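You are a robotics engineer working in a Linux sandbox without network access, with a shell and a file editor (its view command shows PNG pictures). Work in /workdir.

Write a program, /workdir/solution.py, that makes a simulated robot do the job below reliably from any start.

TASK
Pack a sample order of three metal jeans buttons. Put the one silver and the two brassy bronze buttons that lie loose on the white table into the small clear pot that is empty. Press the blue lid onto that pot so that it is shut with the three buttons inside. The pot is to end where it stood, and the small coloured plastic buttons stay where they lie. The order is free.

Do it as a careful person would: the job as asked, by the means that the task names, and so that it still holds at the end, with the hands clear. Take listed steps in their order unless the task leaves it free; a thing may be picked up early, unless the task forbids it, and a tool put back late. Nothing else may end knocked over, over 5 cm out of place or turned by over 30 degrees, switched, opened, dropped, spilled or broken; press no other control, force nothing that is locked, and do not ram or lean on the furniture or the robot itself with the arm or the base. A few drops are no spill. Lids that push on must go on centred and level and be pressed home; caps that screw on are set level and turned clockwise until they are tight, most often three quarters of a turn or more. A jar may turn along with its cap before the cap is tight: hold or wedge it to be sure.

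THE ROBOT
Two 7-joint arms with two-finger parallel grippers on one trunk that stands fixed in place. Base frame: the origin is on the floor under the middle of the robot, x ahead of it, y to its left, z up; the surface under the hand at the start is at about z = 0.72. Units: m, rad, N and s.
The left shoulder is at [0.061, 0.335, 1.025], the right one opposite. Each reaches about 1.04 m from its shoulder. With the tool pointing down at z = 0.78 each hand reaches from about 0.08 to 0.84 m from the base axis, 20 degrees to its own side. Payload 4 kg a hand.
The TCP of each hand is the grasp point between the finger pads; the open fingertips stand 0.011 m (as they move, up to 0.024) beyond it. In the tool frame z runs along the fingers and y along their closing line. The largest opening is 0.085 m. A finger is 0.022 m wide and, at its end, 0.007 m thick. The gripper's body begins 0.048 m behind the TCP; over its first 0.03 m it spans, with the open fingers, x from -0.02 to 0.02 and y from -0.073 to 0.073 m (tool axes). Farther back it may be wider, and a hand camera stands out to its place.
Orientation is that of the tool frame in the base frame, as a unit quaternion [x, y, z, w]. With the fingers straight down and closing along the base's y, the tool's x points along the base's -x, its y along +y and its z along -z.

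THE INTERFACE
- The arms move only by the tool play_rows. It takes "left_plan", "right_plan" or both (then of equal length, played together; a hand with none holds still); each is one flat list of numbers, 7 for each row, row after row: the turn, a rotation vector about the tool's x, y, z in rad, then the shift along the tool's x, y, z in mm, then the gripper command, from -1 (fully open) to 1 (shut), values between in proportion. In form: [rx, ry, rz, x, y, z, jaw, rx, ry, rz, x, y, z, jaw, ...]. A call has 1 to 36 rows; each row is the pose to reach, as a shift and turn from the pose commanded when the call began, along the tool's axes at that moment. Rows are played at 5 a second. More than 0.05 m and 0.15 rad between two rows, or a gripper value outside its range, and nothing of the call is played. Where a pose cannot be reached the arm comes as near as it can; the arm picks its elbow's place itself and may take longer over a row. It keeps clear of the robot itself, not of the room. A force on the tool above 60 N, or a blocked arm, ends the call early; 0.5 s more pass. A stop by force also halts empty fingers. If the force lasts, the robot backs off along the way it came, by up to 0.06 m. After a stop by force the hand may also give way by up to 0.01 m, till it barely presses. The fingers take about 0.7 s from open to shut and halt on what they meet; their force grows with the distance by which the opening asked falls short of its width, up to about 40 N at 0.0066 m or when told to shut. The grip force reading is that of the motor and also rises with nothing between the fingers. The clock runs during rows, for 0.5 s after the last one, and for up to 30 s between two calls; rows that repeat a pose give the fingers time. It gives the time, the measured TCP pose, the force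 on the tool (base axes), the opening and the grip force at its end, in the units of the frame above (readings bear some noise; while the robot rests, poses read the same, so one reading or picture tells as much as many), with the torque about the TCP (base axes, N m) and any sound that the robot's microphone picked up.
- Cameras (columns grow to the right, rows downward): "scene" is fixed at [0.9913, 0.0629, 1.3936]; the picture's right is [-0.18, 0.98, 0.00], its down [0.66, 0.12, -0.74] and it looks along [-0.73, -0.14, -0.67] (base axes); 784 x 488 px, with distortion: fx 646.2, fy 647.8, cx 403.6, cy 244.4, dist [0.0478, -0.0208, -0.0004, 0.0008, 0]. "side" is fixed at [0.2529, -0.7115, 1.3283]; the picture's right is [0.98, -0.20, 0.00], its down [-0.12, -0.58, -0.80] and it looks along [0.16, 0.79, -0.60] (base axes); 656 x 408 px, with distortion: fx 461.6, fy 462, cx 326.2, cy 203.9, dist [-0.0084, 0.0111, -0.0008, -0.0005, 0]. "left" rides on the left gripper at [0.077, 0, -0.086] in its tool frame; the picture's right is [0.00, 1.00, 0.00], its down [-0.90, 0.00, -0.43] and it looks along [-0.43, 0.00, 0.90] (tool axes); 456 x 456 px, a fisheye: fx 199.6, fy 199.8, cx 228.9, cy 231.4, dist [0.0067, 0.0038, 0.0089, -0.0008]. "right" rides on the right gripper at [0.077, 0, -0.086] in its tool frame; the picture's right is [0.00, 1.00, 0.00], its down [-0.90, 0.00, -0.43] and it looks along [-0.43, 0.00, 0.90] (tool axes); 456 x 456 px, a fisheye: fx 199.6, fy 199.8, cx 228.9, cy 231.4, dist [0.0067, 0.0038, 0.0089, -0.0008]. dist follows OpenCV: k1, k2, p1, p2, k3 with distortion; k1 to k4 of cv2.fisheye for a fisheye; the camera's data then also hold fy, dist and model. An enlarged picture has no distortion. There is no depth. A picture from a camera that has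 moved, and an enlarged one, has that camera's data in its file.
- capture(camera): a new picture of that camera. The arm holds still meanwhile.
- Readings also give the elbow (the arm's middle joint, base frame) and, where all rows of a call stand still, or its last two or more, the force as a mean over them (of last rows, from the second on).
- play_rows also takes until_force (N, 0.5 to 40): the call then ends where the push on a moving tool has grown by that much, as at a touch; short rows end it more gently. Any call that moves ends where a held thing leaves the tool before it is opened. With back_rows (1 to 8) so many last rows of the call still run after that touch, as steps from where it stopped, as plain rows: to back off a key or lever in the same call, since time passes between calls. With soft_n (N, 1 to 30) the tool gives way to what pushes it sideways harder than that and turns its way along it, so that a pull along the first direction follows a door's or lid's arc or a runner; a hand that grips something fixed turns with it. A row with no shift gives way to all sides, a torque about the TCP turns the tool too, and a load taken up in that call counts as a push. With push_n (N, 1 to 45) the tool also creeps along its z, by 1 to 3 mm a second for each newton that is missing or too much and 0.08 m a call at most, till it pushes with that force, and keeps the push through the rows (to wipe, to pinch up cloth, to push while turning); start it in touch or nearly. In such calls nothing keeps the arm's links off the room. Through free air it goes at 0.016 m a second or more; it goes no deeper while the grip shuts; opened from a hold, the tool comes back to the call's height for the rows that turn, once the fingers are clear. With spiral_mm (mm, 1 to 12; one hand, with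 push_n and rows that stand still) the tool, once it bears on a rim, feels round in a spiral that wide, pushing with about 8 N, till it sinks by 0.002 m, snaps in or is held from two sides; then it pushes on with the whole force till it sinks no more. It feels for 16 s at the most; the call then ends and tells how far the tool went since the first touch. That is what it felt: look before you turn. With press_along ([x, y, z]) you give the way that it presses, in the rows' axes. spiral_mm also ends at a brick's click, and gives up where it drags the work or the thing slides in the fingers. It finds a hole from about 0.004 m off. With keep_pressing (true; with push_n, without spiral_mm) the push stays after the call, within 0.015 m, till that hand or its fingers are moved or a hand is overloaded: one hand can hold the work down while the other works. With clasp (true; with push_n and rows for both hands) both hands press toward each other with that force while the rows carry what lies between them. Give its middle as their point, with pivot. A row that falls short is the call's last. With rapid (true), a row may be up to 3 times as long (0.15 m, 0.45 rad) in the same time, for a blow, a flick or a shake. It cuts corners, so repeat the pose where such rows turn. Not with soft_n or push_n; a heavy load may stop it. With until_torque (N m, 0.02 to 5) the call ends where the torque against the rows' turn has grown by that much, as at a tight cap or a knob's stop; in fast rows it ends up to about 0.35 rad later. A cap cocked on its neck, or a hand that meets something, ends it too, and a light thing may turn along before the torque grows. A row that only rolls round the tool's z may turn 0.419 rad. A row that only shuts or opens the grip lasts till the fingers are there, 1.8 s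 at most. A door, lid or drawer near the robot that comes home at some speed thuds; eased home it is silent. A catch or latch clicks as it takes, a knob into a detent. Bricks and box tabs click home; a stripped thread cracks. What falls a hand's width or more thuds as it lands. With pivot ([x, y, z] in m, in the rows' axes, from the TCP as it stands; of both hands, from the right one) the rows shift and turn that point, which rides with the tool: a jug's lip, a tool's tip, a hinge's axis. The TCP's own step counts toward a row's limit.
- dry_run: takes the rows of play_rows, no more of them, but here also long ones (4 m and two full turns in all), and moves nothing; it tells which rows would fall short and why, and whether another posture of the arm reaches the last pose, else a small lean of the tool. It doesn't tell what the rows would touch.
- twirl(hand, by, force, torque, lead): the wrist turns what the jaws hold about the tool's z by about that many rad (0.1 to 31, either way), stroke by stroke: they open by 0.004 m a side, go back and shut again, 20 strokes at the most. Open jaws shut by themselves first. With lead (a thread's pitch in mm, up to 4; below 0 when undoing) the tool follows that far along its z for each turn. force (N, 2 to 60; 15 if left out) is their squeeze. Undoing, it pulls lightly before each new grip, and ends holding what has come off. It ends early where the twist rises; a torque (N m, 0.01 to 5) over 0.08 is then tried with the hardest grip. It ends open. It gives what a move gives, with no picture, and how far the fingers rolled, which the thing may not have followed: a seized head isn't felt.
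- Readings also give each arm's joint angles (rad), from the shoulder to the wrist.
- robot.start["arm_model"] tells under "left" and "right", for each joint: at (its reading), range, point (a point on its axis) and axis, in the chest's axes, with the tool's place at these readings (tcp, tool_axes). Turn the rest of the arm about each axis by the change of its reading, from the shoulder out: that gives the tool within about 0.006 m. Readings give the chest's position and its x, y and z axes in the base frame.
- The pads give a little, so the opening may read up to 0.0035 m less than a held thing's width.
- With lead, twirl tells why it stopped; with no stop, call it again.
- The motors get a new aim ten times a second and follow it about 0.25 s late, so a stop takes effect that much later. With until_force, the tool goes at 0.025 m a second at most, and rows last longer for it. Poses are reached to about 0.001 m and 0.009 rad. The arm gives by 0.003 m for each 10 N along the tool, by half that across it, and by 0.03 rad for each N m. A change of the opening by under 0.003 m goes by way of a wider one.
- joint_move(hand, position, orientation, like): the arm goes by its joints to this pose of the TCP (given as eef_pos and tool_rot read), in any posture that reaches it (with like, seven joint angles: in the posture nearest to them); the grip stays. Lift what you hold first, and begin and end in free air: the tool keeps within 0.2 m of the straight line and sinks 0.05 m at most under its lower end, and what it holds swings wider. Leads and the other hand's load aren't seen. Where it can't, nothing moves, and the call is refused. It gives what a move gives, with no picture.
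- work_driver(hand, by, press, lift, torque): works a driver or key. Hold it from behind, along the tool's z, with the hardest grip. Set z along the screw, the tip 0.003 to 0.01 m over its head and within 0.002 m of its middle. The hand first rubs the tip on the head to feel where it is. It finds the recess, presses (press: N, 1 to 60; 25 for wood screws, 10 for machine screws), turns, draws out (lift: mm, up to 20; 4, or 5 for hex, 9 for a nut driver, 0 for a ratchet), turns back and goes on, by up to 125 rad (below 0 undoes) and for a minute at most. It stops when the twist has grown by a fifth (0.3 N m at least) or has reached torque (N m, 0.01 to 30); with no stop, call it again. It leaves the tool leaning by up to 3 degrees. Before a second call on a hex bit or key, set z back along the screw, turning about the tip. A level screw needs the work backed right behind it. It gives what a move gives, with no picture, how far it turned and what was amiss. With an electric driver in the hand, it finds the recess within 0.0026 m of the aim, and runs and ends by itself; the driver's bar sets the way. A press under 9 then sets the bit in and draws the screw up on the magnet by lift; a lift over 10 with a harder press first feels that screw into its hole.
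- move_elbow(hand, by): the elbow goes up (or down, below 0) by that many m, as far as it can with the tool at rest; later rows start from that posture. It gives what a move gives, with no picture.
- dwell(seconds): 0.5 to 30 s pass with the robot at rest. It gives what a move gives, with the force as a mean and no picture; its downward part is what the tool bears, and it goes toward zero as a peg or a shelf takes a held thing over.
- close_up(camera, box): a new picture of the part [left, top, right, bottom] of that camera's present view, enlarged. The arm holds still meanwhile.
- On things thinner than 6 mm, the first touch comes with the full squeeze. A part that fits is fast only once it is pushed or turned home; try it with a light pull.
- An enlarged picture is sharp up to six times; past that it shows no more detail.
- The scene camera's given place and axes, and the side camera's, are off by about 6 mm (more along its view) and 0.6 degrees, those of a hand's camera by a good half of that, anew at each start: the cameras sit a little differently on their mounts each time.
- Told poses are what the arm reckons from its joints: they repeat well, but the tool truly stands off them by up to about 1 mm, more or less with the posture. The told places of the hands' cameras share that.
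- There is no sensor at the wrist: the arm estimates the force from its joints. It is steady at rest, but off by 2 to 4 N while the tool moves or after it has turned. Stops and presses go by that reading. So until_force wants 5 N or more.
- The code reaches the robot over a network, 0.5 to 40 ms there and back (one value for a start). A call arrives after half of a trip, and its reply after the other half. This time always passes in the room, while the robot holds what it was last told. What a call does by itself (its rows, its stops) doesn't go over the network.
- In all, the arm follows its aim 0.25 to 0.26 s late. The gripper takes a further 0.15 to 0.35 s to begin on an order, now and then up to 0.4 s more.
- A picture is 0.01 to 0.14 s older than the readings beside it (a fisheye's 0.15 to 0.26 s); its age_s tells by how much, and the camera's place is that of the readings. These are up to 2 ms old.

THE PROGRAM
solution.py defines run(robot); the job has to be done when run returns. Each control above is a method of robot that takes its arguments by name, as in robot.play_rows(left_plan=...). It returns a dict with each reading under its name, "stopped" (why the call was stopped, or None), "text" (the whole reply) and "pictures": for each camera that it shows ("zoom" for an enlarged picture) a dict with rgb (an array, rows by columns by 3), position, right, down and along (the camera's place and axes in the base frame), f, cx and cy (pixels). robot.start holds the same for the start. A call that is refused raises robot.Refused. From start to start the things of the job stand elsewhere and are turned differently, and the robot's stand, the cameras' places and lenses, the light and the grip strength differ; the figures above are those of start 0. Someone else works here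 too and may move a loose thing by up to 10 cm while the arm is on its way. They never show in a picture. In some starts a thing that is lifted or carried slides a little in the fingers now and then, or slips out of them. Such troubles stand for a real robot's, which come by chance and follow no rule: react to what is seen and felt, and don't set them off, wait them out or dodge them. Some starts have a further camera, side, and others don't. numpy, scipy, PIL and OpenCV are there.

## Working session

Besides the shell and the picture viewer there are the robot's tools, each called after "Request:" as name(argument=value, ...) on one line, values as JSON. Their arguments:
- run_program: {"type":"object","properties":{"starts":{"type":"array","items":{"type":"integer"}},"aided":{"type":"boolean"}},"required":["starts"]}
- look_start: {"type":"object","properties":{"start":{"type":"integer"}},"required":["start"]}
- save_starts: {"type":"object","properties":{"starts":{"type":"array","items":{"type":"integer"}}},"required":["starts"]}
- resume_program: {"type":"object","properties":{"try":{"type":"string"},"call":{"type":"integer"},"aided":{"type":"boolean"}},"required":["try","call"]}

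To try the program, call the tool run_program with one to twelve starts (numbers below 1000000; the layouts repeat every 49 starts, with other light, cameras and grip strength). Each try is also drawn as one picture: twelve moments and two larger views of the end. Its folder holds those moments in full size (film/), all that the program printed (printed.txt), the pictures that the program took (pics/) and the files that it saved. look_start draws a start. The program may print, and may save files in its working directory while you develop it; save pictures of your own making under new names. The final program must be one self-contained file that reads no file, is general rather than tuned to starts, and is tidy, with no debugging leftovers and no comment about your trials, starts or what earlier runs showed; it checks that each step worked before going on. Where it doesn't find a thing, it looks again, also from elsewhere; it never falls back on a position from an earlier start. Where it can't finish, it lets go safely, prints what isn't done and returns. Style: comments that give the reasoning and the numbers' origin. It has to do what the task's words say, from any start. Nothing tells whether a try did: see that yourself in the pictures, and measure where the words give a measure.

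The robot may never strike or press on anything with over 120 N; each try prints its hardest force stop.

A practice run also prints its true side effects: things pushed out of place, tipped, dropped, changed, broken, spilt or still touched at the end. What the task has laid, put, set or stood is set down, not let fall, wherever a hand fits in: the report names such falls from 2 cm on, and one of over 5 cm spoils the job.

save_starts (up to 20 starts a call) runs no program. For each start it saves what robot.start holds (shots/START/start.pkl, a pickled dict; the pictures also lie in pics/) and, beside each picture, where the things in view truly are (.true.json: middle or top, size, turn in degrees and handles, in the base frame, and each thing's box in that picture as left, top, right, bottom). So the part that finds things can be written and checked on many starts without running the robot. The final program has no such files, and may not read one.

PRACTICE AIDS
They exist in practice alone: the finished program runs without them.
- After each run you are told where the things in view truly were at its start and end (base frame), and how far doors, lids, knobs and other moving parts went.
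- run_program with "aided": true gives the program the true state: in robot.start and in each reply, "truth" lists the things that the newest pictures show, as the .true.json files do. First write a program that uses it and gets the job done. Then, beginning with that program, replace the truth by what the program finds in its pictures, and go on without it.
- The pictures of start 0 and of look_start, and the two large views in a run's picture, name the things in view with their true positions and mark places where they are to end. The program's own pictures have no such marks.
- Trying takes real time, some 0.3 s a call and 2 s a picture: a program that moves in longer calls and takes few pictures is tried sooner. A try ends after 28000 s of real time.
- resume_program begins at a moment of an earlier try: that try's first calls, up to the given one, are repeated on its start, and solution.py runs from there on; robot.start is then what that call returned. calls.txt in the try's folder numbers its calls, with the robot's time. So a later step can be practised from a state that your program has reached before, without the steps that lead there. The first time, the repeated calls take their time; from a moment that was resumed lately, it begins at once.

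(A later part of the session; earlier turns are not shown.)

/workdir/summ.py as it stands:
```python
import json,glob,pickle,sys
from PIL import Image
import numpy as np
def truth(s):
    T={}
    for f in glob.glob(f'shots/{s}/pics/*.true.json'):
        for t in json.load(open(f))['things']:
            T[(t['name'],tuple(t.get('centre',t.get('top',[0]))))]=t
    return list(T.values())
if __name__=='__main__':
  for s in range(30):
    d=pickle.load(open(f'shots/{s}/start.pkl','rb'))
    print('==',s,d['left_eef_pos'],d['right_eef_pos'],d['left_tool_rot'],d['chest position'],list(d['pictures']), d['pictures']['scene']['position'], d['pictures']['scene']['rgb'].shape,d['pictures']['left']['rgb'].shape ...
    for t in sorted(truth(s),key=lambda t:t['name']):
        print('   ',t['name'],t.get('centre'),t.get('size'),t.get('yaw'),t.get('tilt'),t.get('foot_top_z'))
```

```bash
cd /workdir; mkdir -p v; python3 -c "
import pickle,numpy as np
from PIL import Image
for k in range(3):
  W=Image.new('RGB',(456*4,456*3))
  for i in range(6):
    d=pickle.load(open(f'shots/{k*6+i}/start.pkl','rb'))
    for j,c in enumerate(['right','left']):
        W.paste(Image.fromarray(d['pictures'][c]['rgb']).resize((456,456)),((i%2*2+j)*456,i//2*456))
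  W.save(f'v/h{k}.png')
W=Image.new('RGB',(784*2,488*3))
for i in range(6):
    d=pickle.load(open(f'shots/{i}/start.pkl','rb'))
    W.paste(Image.fromarray(d['pictures']['scene']['rgb']),((i%2)*784,i//2*488))
W.save('v/s0.png')
"
```

```text
(no output)
```

View /workdir/v/h0.png

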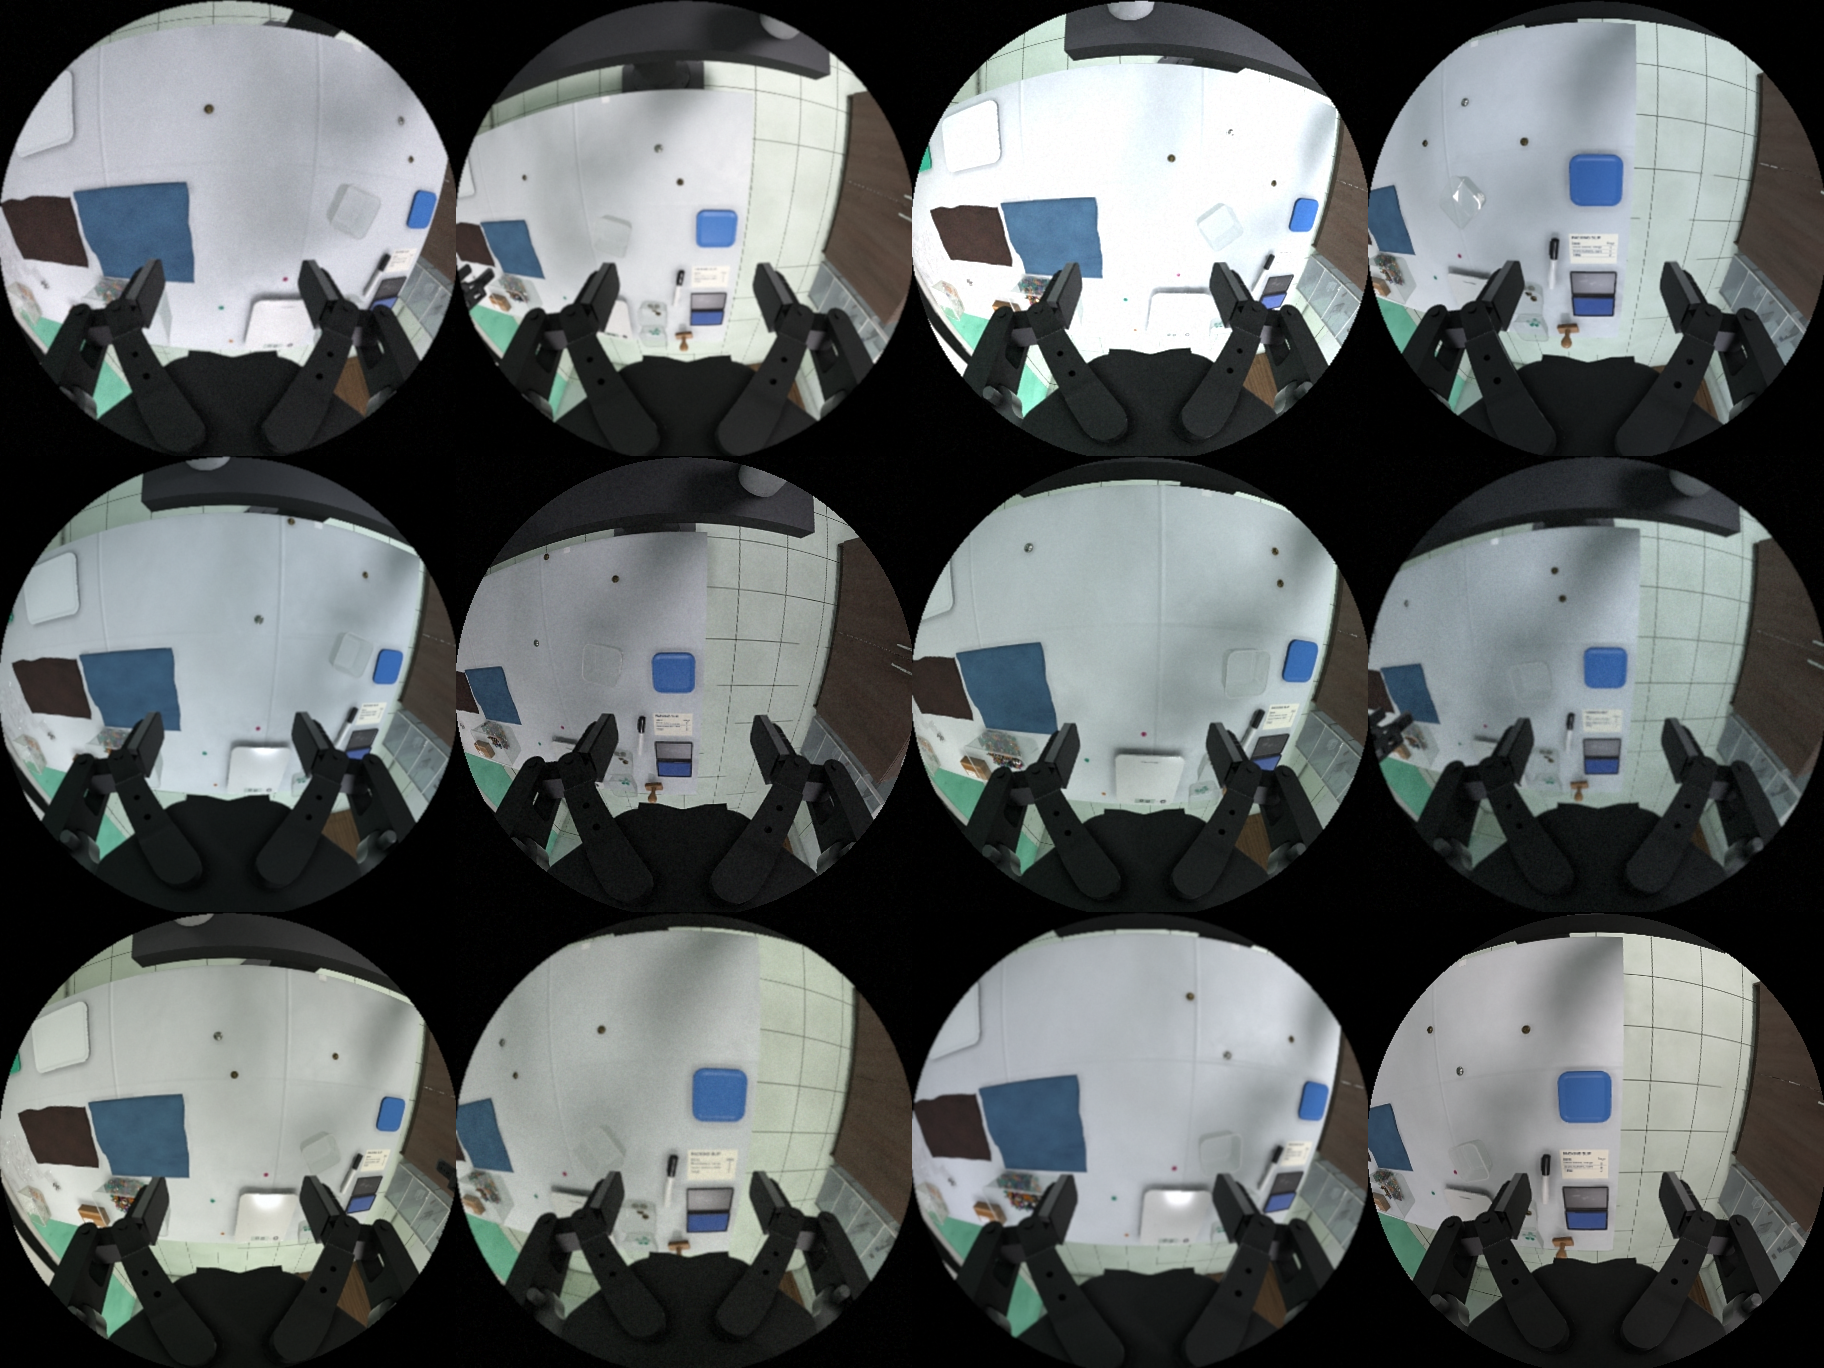

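View /workdir/v/s0.png

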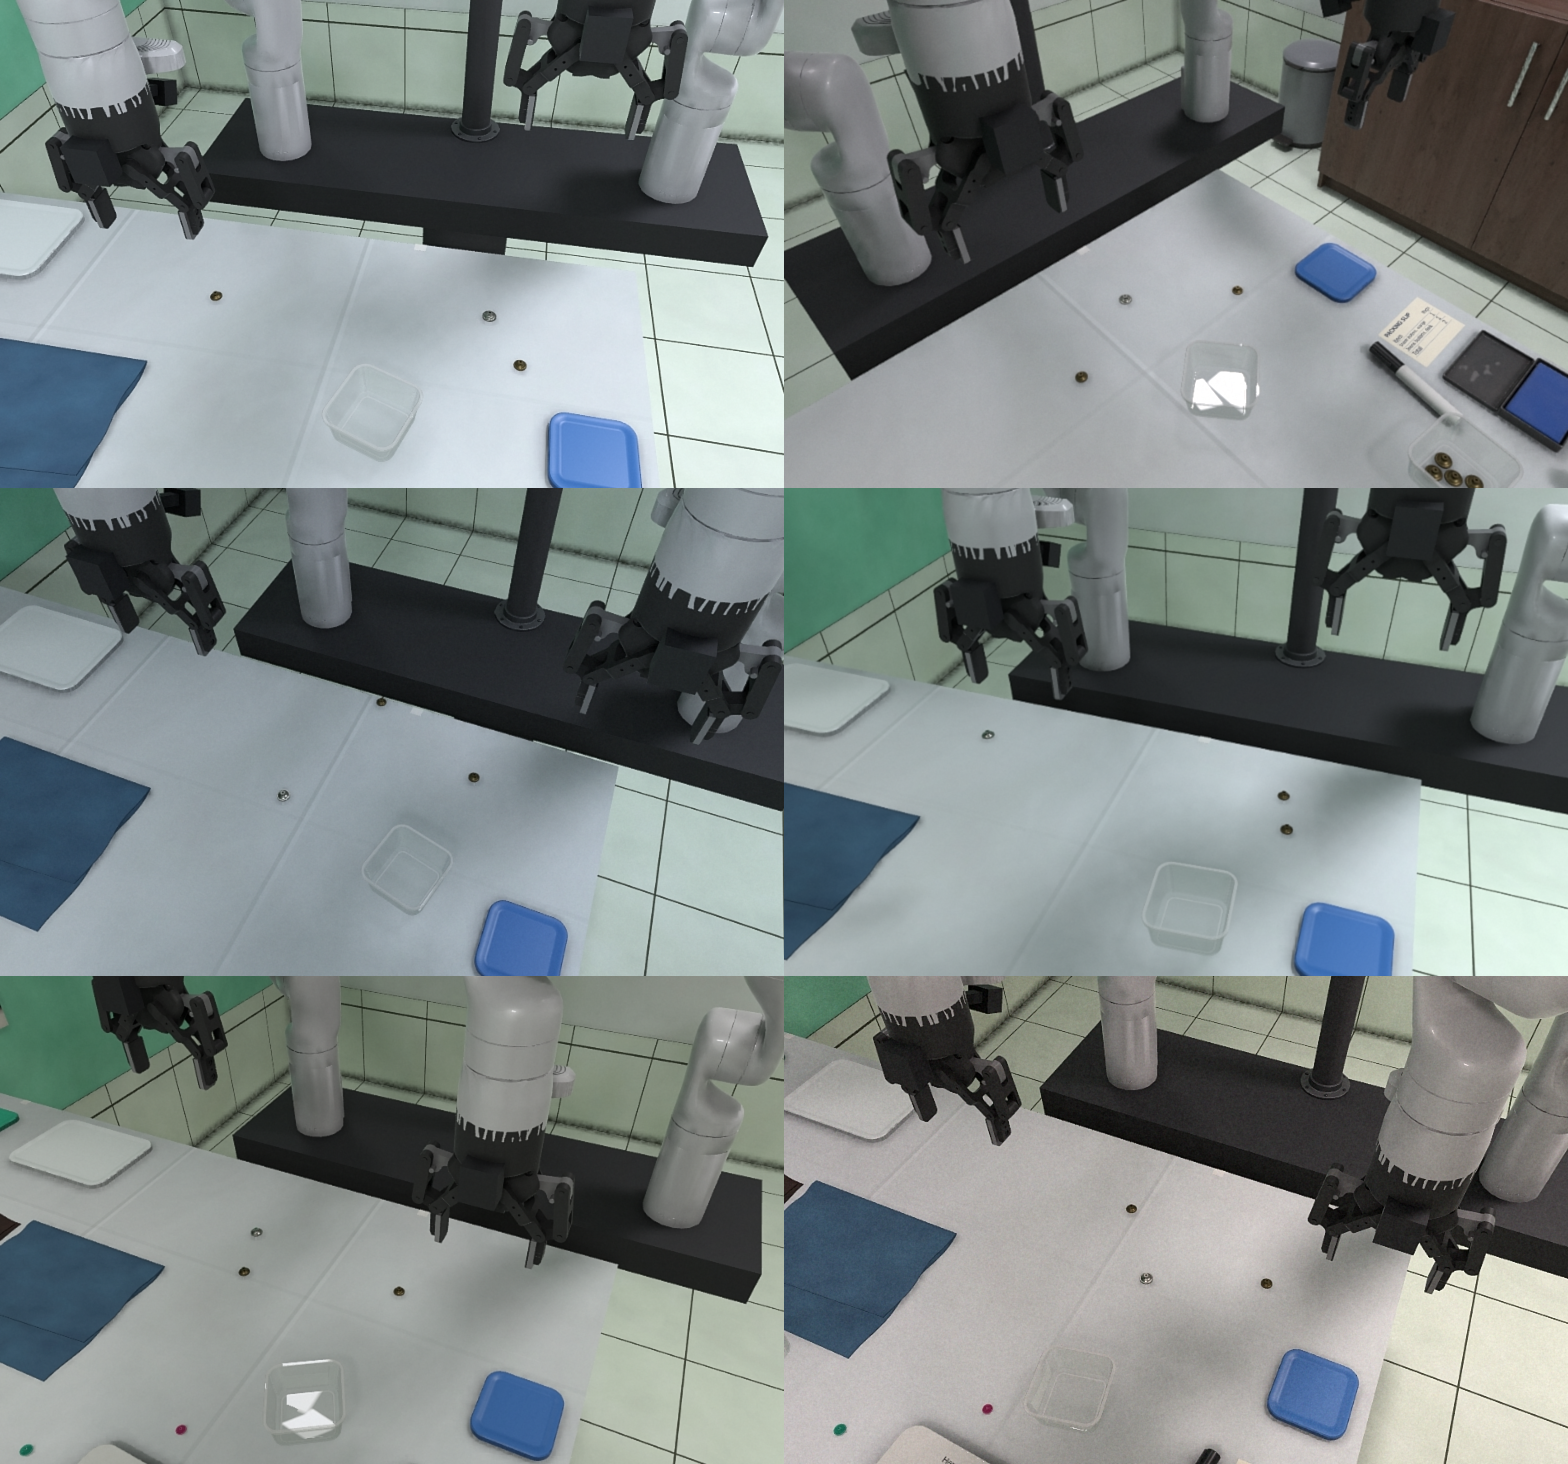

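```bash
cd /workdir; python3 - <<'E'
from summ import *
for s in range(30):
    d=pickle.load(open(f'shots/{s}/start.pkl','rb'))
    T=truth(s)
    g=lambda n:[(t['centre'][0],t['centre'][1],int(t['yaw'])) for t in T if t['name']==n and t['centre'][0]<0.78]
    print(s,len(d['pictures']),'lid',g('pot lid'),'pot',g('stock pot'),'S',[a[:2] for a in g('20 mm jeans button')],'B',[a[:2] for a in g('17 mm bronze jeans button')])
E
```

```text
0 4 lid [(0.57, 0.2, 90)] pot [(0.576, -0.052, -18)] S [(0.38, 0.067)] B [(0.456, 0.113), (0.413, -0.319)]
1 4 lid [(0.52, 0.15, 90)] pot [(0.546, -0.133, -50)] S [(0.338, -0.119)] B [(0.441, 0.014), (0.404, -0.247)]
2 4 lid [(0.52, 0.15, 90)] pot [(0.487, -0.011, -14)] S [(0.429, -0.225)] B [(0.211, -0.161), (0.299, 0.024)]
3 4 lid [(0.52, 0.15, 90)] pot [(0.54, -0.019, 5)] S [(0.301, -0.422)] B [(0.361, 0.057), (0.298, 0.041)]
4 4 lid [(0.52, 0.2, 90)] pot [(0.623, -0.033, -150)] S [(0.364, -0.279)] B [(0.448, -0.245), (0.391, -0.014)]
5 4 lid [(0.52, 0.15, 90)] pot [(0.647, -0.119, -78)] S [(0.446, -0.117)] B [(0.337, -0.195), (0.385, 0.043)]
6 4 lid [(0.52, 0.1, 90)] pot [(0.563, -0.105, -62)] S [(0.408, -0.013)] B [(0.321, -0.144), (0.311, -0.355)]
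7 4 lid [(0.52, 0.15, 90)] pot [(0.564, -0.047, 29)] S [(0.224, -0.107)] B [(0.366, 0.088), (0.263, 0.027)]
8 4 lid [(0.52, 0.25, 90)] pot [(0.534, 0.052, -34)] S [(0.448, -0.203)] B [(0.305, 0.105), (0.339, -0.101)]
9 4 lid [(0.57, 0.2, 90)] pot [(0.59, -0.249, 146)] S [(0.338, -0.09)] B [(0.261, -0.06), (0.377, -0.135)]
10 4 lid [(0.52, 0.25, 90)] pot [(0.517, -0.022, -36)] S [(0.325, 0.067)] B [(0.388, 0.015), (0.306, -0.233)]
11 4 lid [(0.62, 0.25, 90)] pot [(0.722, 0.054, -158)] S [(0.331, -0.219)] B [(0.384, 0.016), (0.533, -0.21)]
12 4 lid [(0.52, 0.15, 90)] pot [(0.567, -0.19, -142)] S [(0.448, -0.407)] B [(0.386, -0.241), (0.356, -0.019)]
13 4 lid [(0.52, 0.1, 90)] pot [(0.506, -0.19, -83)] S [(0.262, -0.347)] B [(0.29, 0.018), (0.382, 0.007)]
14 4 lid [(0.57, 0.15, 90)] pot [(0.691, -0.135, -167)] S [(0.327, -0.199)] B [(0.427, 0.144), (0.42, -0.068)]
15 4 lid [(0.52, 0.1, 90)] pot [(0.637, -0.125, -77)] S [(0.437, -0.497)] B [(0.336, -0.029), (0.317, -0.229)]
16 4 lid [(0.52, 0.15, 90)] pot [(0.5, -0.111, -43)] S [(0.325, -0.271)] B [(0.236, -0.067), (0.278, -0.017)]
17 4 lid [(0.52, 0.15, 90)] pot [(0.522, 0.02, 52)] S [(0.275, -0.245)] B [(0.366, -0.024), (0.361, 0.019)]
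18 4 lid [(0.52, 0.1, 90)] pot [(0.61, -0.121, 123)] S [(0.361, -0.424)] B [(0.438, -0.352), (0.397, -0.304)]
19 4 lid [(0.57, 0.1, 90)] pot [(0.575, -0.157, -121)] S [(0.452, -0.365)] B [(0.368, -0.163), (0.343, -0.276)]
20 4 lid [(0.52, 0.15, 90)] pot [(0.617, -0.294, -147)] S [(0.334, -0.088)] B [(0.297, -0.051), (0.431, -0.259)]
21 4 lid [(0.57, 0.1, 90)] pot [(0.675, -0.325, 55)] S [(0.401, -0.293)] B [(0.375, -0.138), (0.362, 0.037)]
22 4 lid [(0.52, 0.2, 90)] pot [(0.565, -0.179, 126)] S [(0.26, -0.057)] B [(0.42, 0.108), (0.397, -0.248)]
23 4 lid [(0.62, 0.15, 90)] pot [(0.562, -0.178, 4)] S [(0.32, -0.135)] B [(0.4, 0.096), (0.428, -0.123)]
24 4 lid [(0.52, 0.1, 90)] pot [(0.624, -0.309, -119)] S [(0.431, -0.328)] B [(0.376, 0.05), (0.306, -0.076)]
25 4 lid [(0.52, 0.1, 90)] pot [(0.561, -0.093, -41)] S [(0.391, -0.244)] B [(0.255, -0.095), (0.398, -0.283)]
26 4 lid [(0.57, 0.1, 90)] pot [(0.698, -0.181, 159)] S [(0.359, -0.451)] B [(0.3, -0.309), (0.312, -0.158)]
27 4 lid [(0.52, 0.15, 90)] pot [(0.55, -0.272, 38)] S [(0.419, -0.149)] B [(0.398, -0.258), (0.273, -0.067)]
28 4 lid [(0.57, 0.15, 90)] pot [(0.634, -0.183, 107)] S [(0.373, -0.145)] B [(0.362, 0.037), (0.453, -0.268)]
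29 4 lid [(0.57, 0.1, 90)] pot [(0.53, -0.121, 6)] S [(0.335, -0.36)] B [(0.367, -0.042), (0.377, -0.279)]
```

```bash
cd /workdir; cat > solution.py <<'E'
import numpy as np, pickle
from scipy.spatial.transform import Rotation as Rot

def run(robot):
    s=robot.start
    print([t for t in s['truth']][:3])
    T={t['name']:t for t in s['truth']}
    st={'r':s}
    def pose(h): return np.array(st['r'][h+'_eef_pos']),Rot.from_quat(st['r'][h+'_tool_rot'])
    def go(h,p,R,jaw=-1):
        p0,R0=pose(h)
        d=R0.inv().apply(np.array(p)-p0); rv=(R0.inv()*R).as_rotvec()
        n=int(max(np.linalg.norm(d)/0.04,np.linalg.norm(rv)/0.12))+1
        rows=[]
        for i in range(1,n+1): rows+=list(rv*i/n)+list(d*1000*i/n)+[jaw]
        r=robot.play_rows(**{h+'_plan':[float(x) for x in rows]}); st['r']=r
        print(r['text'], list(r.get('pictures',{})))
        return r
    def zoom(h,P,w):
        r=robot.capture(camera=h); c=r['pictures'][h]
        v=np.array(P)-c['position']; x,y,z=v@c['right'],v@c['down'],v@c['along']
        th=np.arctan2(np.hypot(x,y),z); k=c['f']*th/np.hypot(x,y)
        u,vv=c['cx']+k*x,c['cy']+k*y
        r=robot.close_up(camera=h,box=[int(u-w),int(vv-w),int(u+w),int(vv+w)])
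        print({a:(b if a!='rgb' else b.shape) for a,b in r['pictures']['zoom'].items()}, r['clock'])
    D=Rot.from_quat([0,1,0,0])
    lid=np.array(T['pot lid']['centre']); pot=np.array(T['stock pot']['centre']); b=np.array(T['20 mm jeans button']['centre'])
    go('left',lid+[0,0,0.09],D); zoom('left',lid,75)
    go('left',lid+[-0.09,0,0.03],D); zoom('left',lid,75)
    go('left',lid+[-0.09,0,0.12],D)
    go('left',pot+[0,0,0.09],D); zoom('left',pot,75)
    go('left',pot+[-0.1,0,0.05],D); zoom('left',pot,75)
    go('left',b+[0,0,0.06],D); zoom('left',b,30)
    go('left',b+[0,0,0.02],D); zoom('left',b,30)
    r=robot.close_up(camera='side',box=[340,140,420,200])
    r=robot.close_up(camera='scene',box=[310,350,440,480])
E
```

```text
(no output)
```

Request:
run_program(starts=[0], aided=true)

```text
start 0: the program crashed; ended at 2 s after 3 calls; force stops 0; side effects: none; picture: runs/003_start0/film.png
truly, at the start (base frame, m): 20 mm jeans button middle [0.38, 0.067, 0.724], turned 15.0 degrees; stock pot middle [0.576, -0.052, 0.742], turned -18.0 degrees; 17 mm bronze jeans button middle [0.456, 0.113, 0.724], turned 33.0 degrees; 17 mm bronze jeans button middle [0.413, -0.319, 0.724], turned 109.0 degrees; folded cloth middle [0.637, -0.488, 0.722], its own corners [[0.762, -0.606, 0.721], [0.762, -0.363, 0.721], [0.696, -0.362, 0.722], [0.686, -0.614, 0.721]], 61% lying open; 13 mm shank button middle [0.75, -0.16, 0.723], turned 140.0 degrees; pot lid middle [0.57, 0.2, 0.725], turned 90.0 degrees; 14 mm shank button middle [0.84, -0.305, 0.723], turned 172.0 degrees; marker cap middle [0.715, 0.11, 0.73], turned 80.0 degrees; big button tub middle [0.836, -0.531, 0.764], turned 88.0 degrees
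truly, at the end (base frame, m): 20 mm jeans button middle [0.38, 0.067, 0.724], turned 15.0 degrees; stock pot middle [0.576, -0.052, 0.742], turned -18.0 degrees; 17 mm bronze jeans button middle [0.456, 0.113, 0.724], turned 33.0 degrees; 17 mm bronze jeans button middle [0.413, -0.319, 0.724], turned 109.0 degrees; pot lid middle [0.57, 0.2, 0.725], turned 90.0 degrees; packing slip middle [0.72, 0.195, 0.72], its own corners [[0.757, 0.143, 0.72], [0.757, 0.247, 0.72], [0.683, 0.247, 0.72], [0.683, 0.143, 0.72]], 100% lying open; marker cap middle [0.715, 0.11, 0.73], turned 80.0 degrees; marker pen middle [0.764, 0.103, 0.729], turned 80.0 degrees; ink pad middle [0.85, 0.195, 0.728], turned 90.0 degrees; folded cloth middle [0.637, -0.488, 0.722], its own corners [[0.762, -0.606, 0.721], [0.762, -0.363, 0.721], [0.696, -0.362, 0.722], [0.686, -0.614, 0.721]], 61% lying open; sorting pot middle [0.855, 0.025, 0.742], turned 84.0 degrees; 13 mm shank button middle [0.75, -0.16, 0.723], turned 140.0 degrees; 14 mm shank button middle [0.84, -0.305, 0.723], turned 172.0 degrees; rubber stamp middle [0.99, 0.12, 0.759], turned 100.0 degrees; big button tub middle [0.836, -0.531, 0.764], turned 88.0 degrees
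[{'name': '20 mm jeans button', 'centre': [0.38, 0.067, 0.724], 'size': [0.02, 0.019, 0.009], 'yaw': 15.0, 'tilt': 0, 'foot_top_z': [0.72, 0.729]}, {'name': 'stock pot', 'centre': [0.576, -0.052, 0.742], 'size': [0.094, 0.094, 0.045], 'yaw': -18.0, 'tilt': 0, 'foot_top_z': [0.72, 0.765]}, {'name': '17 mm bronze jeans button', 'centre': [0.456, 0.113, 0.724], 'size': [0.017, 0.016, 0.008], 'yaw': 33.0, 'tilt': 0, 'foot_top_z': [0.72, 0.728]}]
clock: 2.2
left_eef_pos: [0.5707, 0.1998, 0.8152]
left_tool_rot: [0.0, 1.0, 0.0, -0.002]
left_contact_force: [0.7, -0.2, -0.1]
left_ft_torque: [-0.13, -0.03, -0.09]
left_opening: 0.0853
left_grip_force: 0.0
left_joint angles: [0.009, 0.808, -0.41, 1.51, 0.374, 0.904, 2.604]
left_elbow: [0.3621, 0.3331, 1.3181]
right_eef_pos: [0.5444, -0.2832, 0.9761]
right_tool_rot: [0.002, 1.0, 0.001, 0.0]
right_contact_force: [-0.3, 0.5, 0.0]
right_ft_torque: [-0.03, 0.01, 0.02]
right_opening: 0.0853
right_grip_force: 0.0
right_joint angles: [-0.471, 0.689, -1.023, 1.438, 0.59, 1.342, 2.557]
right_elbow: [0.291, -0.4569, 1.3528]
left joints allow a turn about the tool's z of: [0.873, -6.283]
chest position: [0.0001, 0.0, 1.0247]
chest axes: [[1.0, 0.0, 0.0], [0.0, 1.0, 0.0], [0.0, 0.0, 1.0]] []
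Traceback (most recent call last):
  File "solution.py", line 28, in run
    go('left',lid+[0,0,0.09],D); zoom('left',lid,75)
                                 ~~~~^^^^^^^^^^^^^^^
  File "solution.py", line 25, in zoom
    print({a:(b if a!='rgb' else b.shape) for a,b in r['pictures']['zoom'].items()}, r['clock'])
                                                                                     ~^^^^^^^^^
KeyError: 'clock'
```

```bash
cd /workdir; sed -i "s/, r\['clock'\])/, list(r))/; s/        print(r\['text'\], list(r.get('pictures',{})))/        print(r['clock'],r[h+'_eef_pos'],r['stopped'])/; /print(\[t for t in/d" solution.py; ls runs/003_start0 runs/003_start0/*
```

```text
runs/003_start0/calls.txt
runs/003_start0/film.png
runs/003_start0/printed.txt
runs/003_start0/solution.py

runs/003_start0:
calls.txt
film
film.png
pics
printed.txt
solution.py

runs/003_start0/film:
00_0s.png
01_0s.png
02_0s.png
03_0s.png
04_0s.png
05_0s.png
06_2s.png
07_2s.png
08_2s.png
09_2s.png
10_2s.png
11_2s.png

runs/003_start0/pics:
000_left.json
000_left.png
000_right.json
000_right.png
000_scene.json
000_scene.png
000_side.json
000_side.png
002_left.json
002_left.png
003_zoom.json
003_zoom.png
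```

Request:
run_program(starts=[0], aided=true)

```text
start 0: the program ran to its end; ended at 10 s after 21 calls; force stops 0; side effects: none; picture: runs/004_start0/film.png
truly, at the start (base frame, m): 20 mm jeans button middle [0.38, 0.067, 0.724], turned 15.0 degrees; stock pot middle [0.576, -0.052, 0.742], turned -18.0 degrees; 17 mm bronze jeans button middle [0.456, 0.113, 0.724], turned 33.0 degrees; 17 mm bronze jeans button middle [0.413, -0.319, 0.724], turned 109.0 degrees; folded cloth middle [0.637, -0.488, 0.722], its own corners [[0.762, -0.606, 0.721], [0.762, -0.363, 0.721], [0.696, -0.362, 0.722], [0.686, -0.614, 0.721]], 61% lying open; 13 mm shank button middle [0.75, -0.16, 0.723], turned 140.0 degrees; pot lid middle [0.57, 0.2, 0.725], turned 90.0 degrees; 14 mm shank button middle [0.84, -0.305, 0.723], turned 172.0 degrees; marker cap middle [0.715, 0.11, 0.73], turned 80.0 degrees; big button tub middle [0.836, -0.531, 0.764], turned 88.0 degrees
truly, at the end (base frame, m): 20 mm jeans button middle [0.38, 0.067, 0.724], turned 15.0 degrees; stock pot middle [0.576, -0.052, 0.742], turned -18.0 degrees; 17 mm bronze jeans button middle [0.456, 0.113, 0.724], turned 33.0 degrees; 17 mm bronze jeans button middle [0.413, -0.319, 0.724], turned 109.0 degrees; pot lid middle [0.57, 0.2, 0.725], turned 90.0 degrees; marker cap middle [0.715, 0.11, 0.73], turned 80.0 degrees; folded cloth middle [0.637, -0.488, 0.722], its own corners [[0.762, -0.606, 0.721], [0.762, -0.363, 0.721], [0.696, -0.362, 0.722], [0.686, -0.614, 0.721]], 61% lying open; 13 mm shank button middle [0.75, -0.16, 0.723], turned 140.0 degrees; packing slip middle [0.72, 0.195, 0.72], its own corners [[0.757, 0.143, 0.72], [0.757, 0.247, 0.72],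 [0.683, 0.247, 0.72], [0.683, 0.143, 0.72]], 100% lying open; 14 mm shank button middle [0.84, -0.305, 0.723], turned 172.0 degrees; marker pen middle [0.764, 0.103, 0.729], turned 80.0 degrees; 14 mm shank button middle [0.786, -0.506, 0.727], turned -129.0 degrees; 17 mm jeans button middle [0.78, -0.52, 0.73], turned 29.0 degrees; 14 mm shank button middle [0.775, -0.537, 0.73], turned -76.0 degrees; 20 mm bronze jeans button middle [0.807, -0.515, 0.728], turned -31.0 degrees; 20 mm copper jeans button middle [0.792, -0.537, 0.733], turned -21.0 degrees
truly, parts that move: digital scale tare button slides from 0 (shut) to 2 (open) mm: -0 at the start, -0 to -0 on the way, -0 at the end
2.2 [0.5707, 0.1998, 0.8152] None
{'position': array([0.4945, 0.2002, 0.9011]), 'right': array([ 1.1e-03,  1.0e+00, -4.0e-04]), 'down': array([ 9.032e-01, -9.000e-04,  4.292e-01]), 'along': array([ 4.292e-01, -8.000e-04, -9.032e-01]), 'f': 543.6, 'cx': 230.9, 'cy': 255.8, 'age_s': 0.186, 'rgb': (456, 456, 3)} ['stopped', 'text', '2.72 times; it has an f, cx and cy of its own', 'truth', 'pictures']
3.3 [0.4788, 0.2007, 0.7552] None
{'position': array([0.402 , 0.2006, 0.8408]), 'right': array([0.0013, 1.    , 0.0029]), 'down': array([ 0.9   , -0.0025,  0.436 ]), 'along': array([ 0.436,  0.002, -0.9  ]), 'f': 395.5, 'cx': 230.9, 'cy': -55.0, 'age_s': 0.195, 'rgb': (456, 456, 3)} ['stopped', 'text', '1.98 times; it has an f, cx and cy of its own', 'truth', 'pictures']
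4.5 [0.4803, 0.2002, 0.8439] None
6.4 [0.577, -0.0524, 0.8323] None
{'position': array([ 0.5002, -0.0527,  0.9181]), 'right': array([2.0e-04, 1.0e+00, 4.2e-03]), 'down': array([ 0.9035, -0.002 ,  0.4287]), 'along': array([ 0.4287,  0.0038, -0.9034]), 'f': 543.6, 'cx': 230.9, 'cy': 255.8, 'age_s': 0.189, 'rgb': (456, 456, 3)} ['stopped', 'text', '2.72 times; it has an f, cx and cy of its own', 'truth', 'pictures']
7.7 [0.4755, -0.0517, 0.7932] None
{'position': array([ 0.3985, -0.0508,  0.8788]), 'right': array([-0.0017,  0.9999, -0.0108]), 'down': array([0.9011, 0.0062, 0.4337]), 'along': array([ 0.4337, -0.009 , -0.901 ]), 'f': 421.5, 'cx': 230.9, 'cy': -37.4, 'age_s': 0.195, 'rgb': (456, 456, 3)} ['stopped', 'text', '2.11 times; it has an f, cx and cy of its own', 'truth', 'pictures']
9.2 [0.3805, 0.0674, 0.7839] None
{'position': array([0.3039, 0.0675, 0.8698]), 'right': array([-0.0028,  1.    , -0.0029]), 'down': array([0.9015, 0.0037, 0.4328]), 'along': array([ 0.4328, -0.0013, -0.9015]), 'f': 1490.7, 'cx': 234.9, 'cy': 184.6, 'age_s': 0.189, 'rgb': (456, 456, 3)} ['stopped', 'text', '7.47 times; it has an f, cx and cy of its own', 'truth', 'pictures']
10.0 [0.3799, 0.0664, 0.7435] None
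{'position': array([0.3037, 0.0668, 0.8298]), 'right': array([0.0051, 1.    , 0.007 ]), 'down': array([ 0.9034, -0.0076,  0.4287]), 'along': array([ 0.4287,  0.0041, -0.9035]), 'f': 1445.9, 'cx': 234.7, 'cy': -40.3, 'age_s': 0.186, 'rgb': (456, 456, 3)} ['stopped', 'text', '7.24 times; it has an f, cx and cy of its own', 'truth', 'pictures']
```

```bash
cd /workdir; cat > mont.py <<'E'
import sys,glob
from PIL import Image, ImageDraw
def mont(files,out,cols=3,w=520):
    ims=[Image.open(f).convert('RGB') for f in files]
    h=max(int(i.height*w/i.width) for i in ims)
    rows=(len(ims)+cols-1)//cols
    W=Image.new('RGB',(cols*w,rows*h))
    for k,(i,f) in enumerate(zip(ims,files)):
        i=i.resize((w,int(i.height*w/i.width)),Image.LANCZOS)
        ImageDraw.Draw(i).text((3,3),'/'.join(f.split('/')[-3::2]),fill=(255,0,0))
        W.paste(i,(k%cols*w,k//cols*h))
    W.save(out)
if __name__=='__main__':
    mont(sys.argv[4:],sys.argv[1],int(sys.argv[2]),int(sys.argv[3]))
E
python3 mont.py v/a.png 3 520 runs/004_start0/pics/*zoom.png; cat runs/004_start0/calls.txt | cut -c1-150 | head -5
```

```text
1 2.2 s play_rows
2 2.2 s capture
3 2.2 s close_up
4 3.3 s play_rows
5 3.3 s capture
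```

View /workdir/v/a.png

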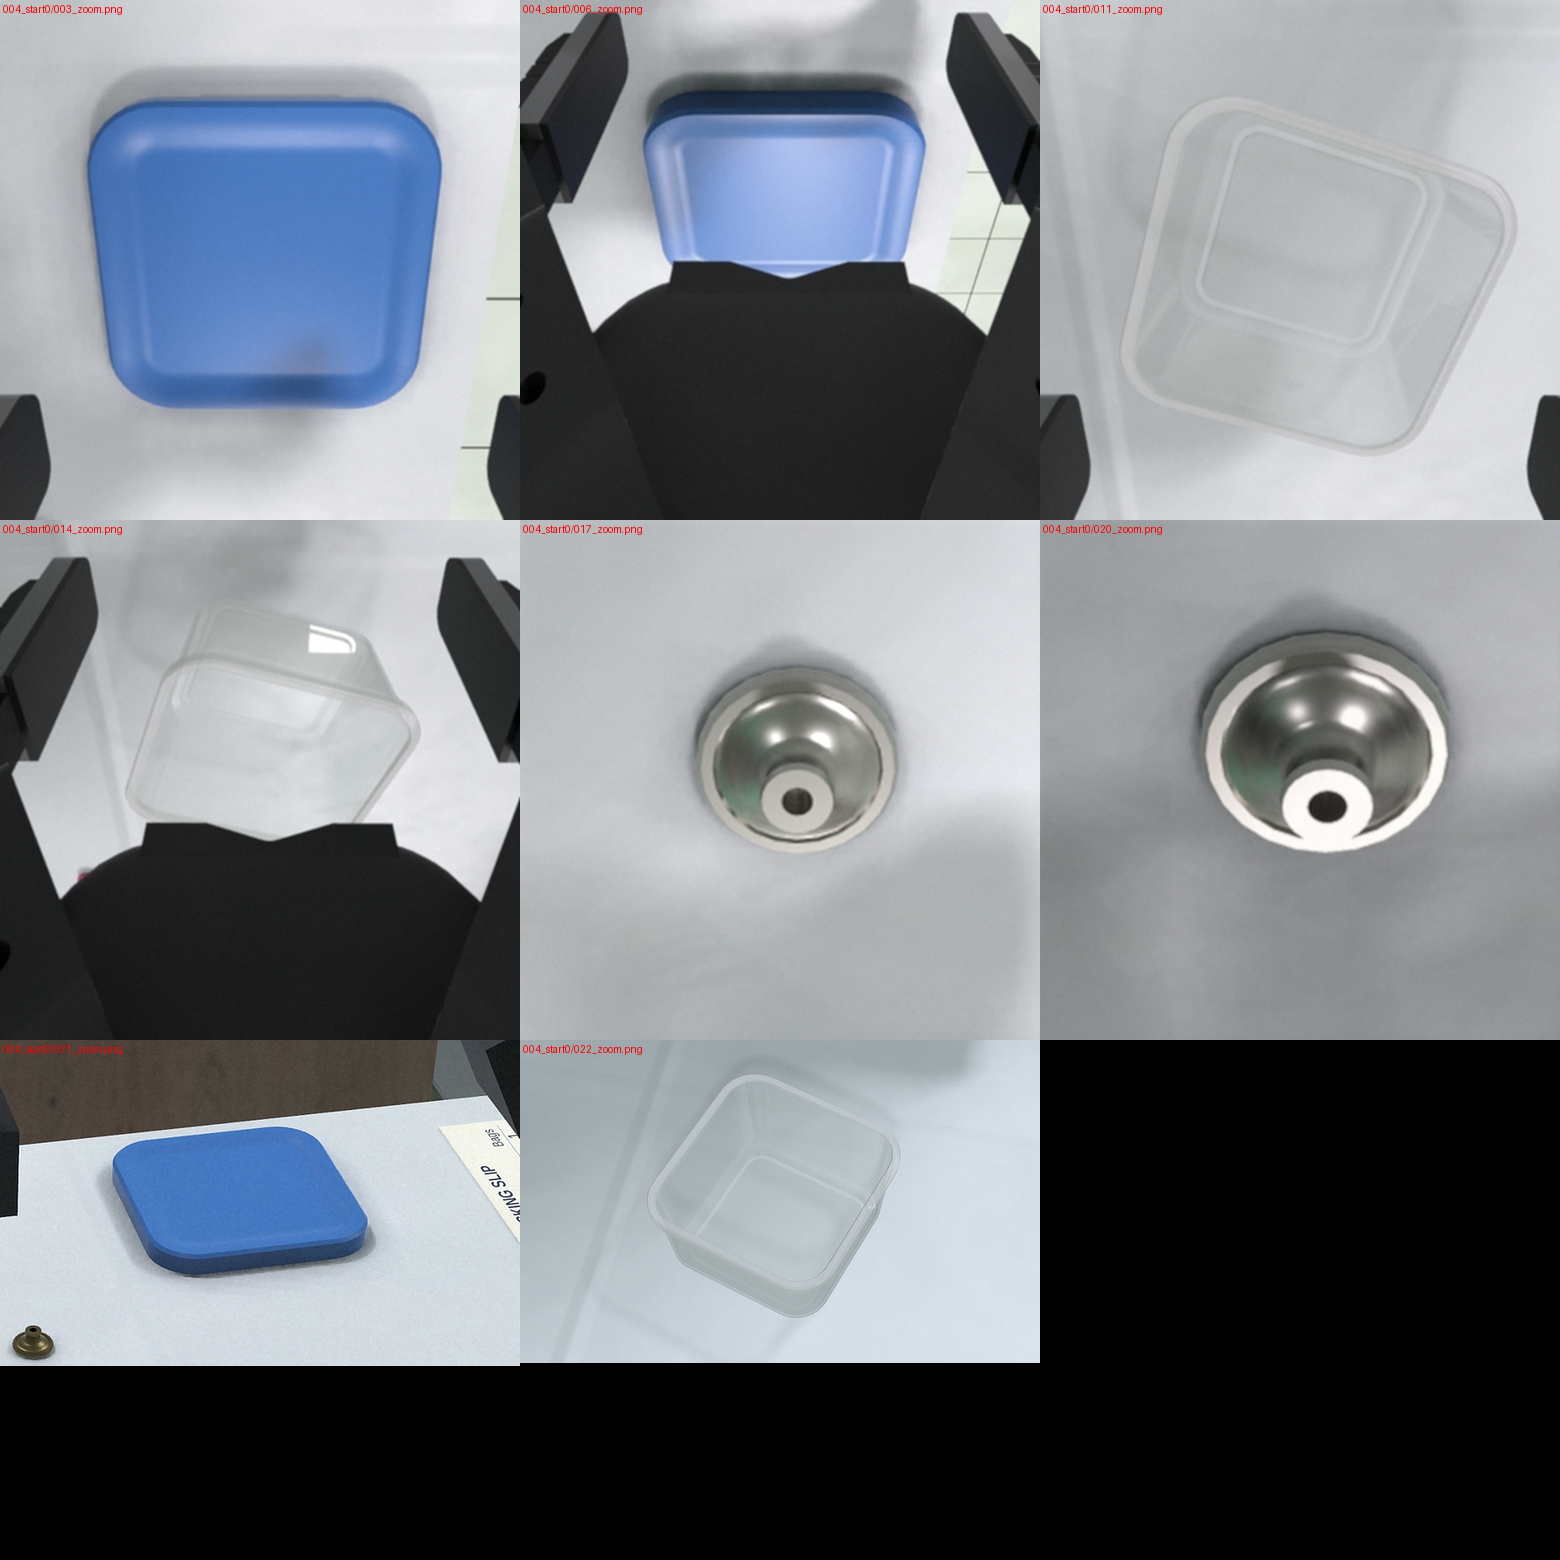

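```bash
cd /workdir; cat > devlib.py <<'E'
import numpy as np, pickle, json
from scipy.spatial.transform import Rotation as Rot
np.set_printoptions(precision=4,suppress=True,linewidth=200)
DOWN=Rot.from_quat([0,1,0,0])
def Rz(a): return Rot.from_rotvec([0,0,a])
def jawof(w): return float(np.clip(1-2*w/0.085,-1,1))
class B:
    def __init__(s,robot):
        s.robot=robot; s.r=robot.start; s.cmd={h:s.meas(h) for h in('left','right')}
        s.jaw={h:(jawof(s.r[h+'_opening'])) for h in s.cmd}
        s.truth=robot.start.get('truth')
    def T(s,n): return [t for t in s.truth if t['name']==n]
    def meas(s,h): return np.array(s.r[h+'_eef_pos']),Rot.from_quat(s.r[h+'_tool_rot'])
    def rows(s,h,poses,jaw):
        p0,R0=s.cmd[h]; out=[]
        for p,R in poses: out+=list((R0.inv()*R).as_rotvec())+list(R0.inv().apply(p-p0)*1000)+[jaw]
        return [float(x) for x in out]
    def play(s,plans,jaws={},quiet=False,**kw):
        s.jaw.update(jaws)
        r=s.robot.play_rows(**{h+'_plan':s.rows(h,P,s.jaw[h]) for h,P in plans.items()},**kw); s.r=r
        for h,P in plans.items():
            s.cmd[h]=P[-1] if not (r['stopped'] or 'push_n' in kw) else s.meas(h)
            m=s.meas(h)
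            if not quiet: print(f"t={r['clock']} {h} p",m[0],'err mm',((m[0]-P[-1][0])*1000).round(1),'rot',(m[1]*P[-1][1].inv()).as_rotvec().round(3),'F',r[h+'_contact_force'],'op',r[h+'_opening'],r[h+'_grip_force'])
        if r['stopped']: print('   STOP',r['stopped'])
        ex={k:v for k,v in r.items() if not k.startswith(('left_','right_','chest','clock','text','stopped','pictures','truth','left joints','right joints'))}
        if ex: print('   ',ex)
        return r
    def go(s,tg,jaws={},step=0.04,hold=0,**kw):
        n=1
        for h,(p,R) in tg.items():
            p0,R0=s.cmd[h]; R=R0 if R is None else R
            n=max(n,int(np.ceil(max(np.linalg.norm(np.array(p)-p0)/step,(R0.inv()*R).magnitude()/0.14))))
        plans={}
        for h,(p,R) in tg.items():
            p0,R0=s.cmd[h]; R=R0 if R is None else R; rv=(R0.inv()*R).as_rotvec()
            plans[h]=[(p0+(np.array(p)-p0)*min(i/n,1),R0*Rot.from_rotvec(rv*min(i/n,1))) for i in range(1,n+1+hold)]
        return s.play(plans,jaws,**kw)
    def joints(s):
        for h in s.cmd: print('   ',h,s.r[h+'_joint angles'],s.r[h+'_elbow'])
    def look(s,cam):
        r=s.robot.capture(camera=cam); s.truth=r.get('truth'); return r['pictures'][cam]
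    def px(s,c,P):
        v=np.array(P)-c['position']; x,y,z=v@c['right'],v@c['down'],v@c['along']
        k=c['f']*np.arctan2(np.hypot(x,y),z)/np.hypot(x,y) if c.get('model')=='fisheye' else c['f']/z
        return c['cx']+k*x,c['cy']+k*y
    def zoom(s,cam,P,w,c=None):
        c=c or (s.look(cam) if cam in s.cmd else s.robot.start['pictures'][cam]); u,v=s.px(c,P); H,W=c['rgb'].shape[:2]
        r=s.robot.close_up(camera=cam,box=[int(max(0,u-w)),int(max(0,v-w)),int(min(W,u+w)),int(min(H,v+w))]); s.truth=r.get('truth')
        return r['pictures']['zoom']
E
cat > e1.py <<'E'
def run(robot):
    b=B(robot); h='left'
    lid=np.array(b.T('pot lid')[0]['centre'])
    P=np.array([0.48,0.0,0.78])
    b.go({h:(P,DOWN)}); b.go({h:(P,DOWN)}); b.go({h:(P,DOWN)},hold=4)
    for w in (0.085,0.06,0.04,0.03,0.02,0.0):
        b.go({h:([0.48,0,0.752],DOWN)},{h:jawof(w)},hold=5)
        r=b.go({h:([0.48,0,0.722],DOWN)},step=0.002,until_force=5)
    print(r['text'])
    # lid profile
    b.go({h:([0.48,0,0.77],DOWN)})
    for dy in (0,-0.035,-0.05):
        b.go({h:([lid[0],lid[1]+dy,0.762],DOWN)},hold=2)
        b.go({h:([lid[0],lid[1]+dy,0.74],DOWN)},step=0.001,until_force=5)
        b.go({h:([lid[0],lid[1]+dy,0.765],DOWN)},quiet=True)
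E
cat devlib.py e1.py > solution.py
```

```text
(no output)
```

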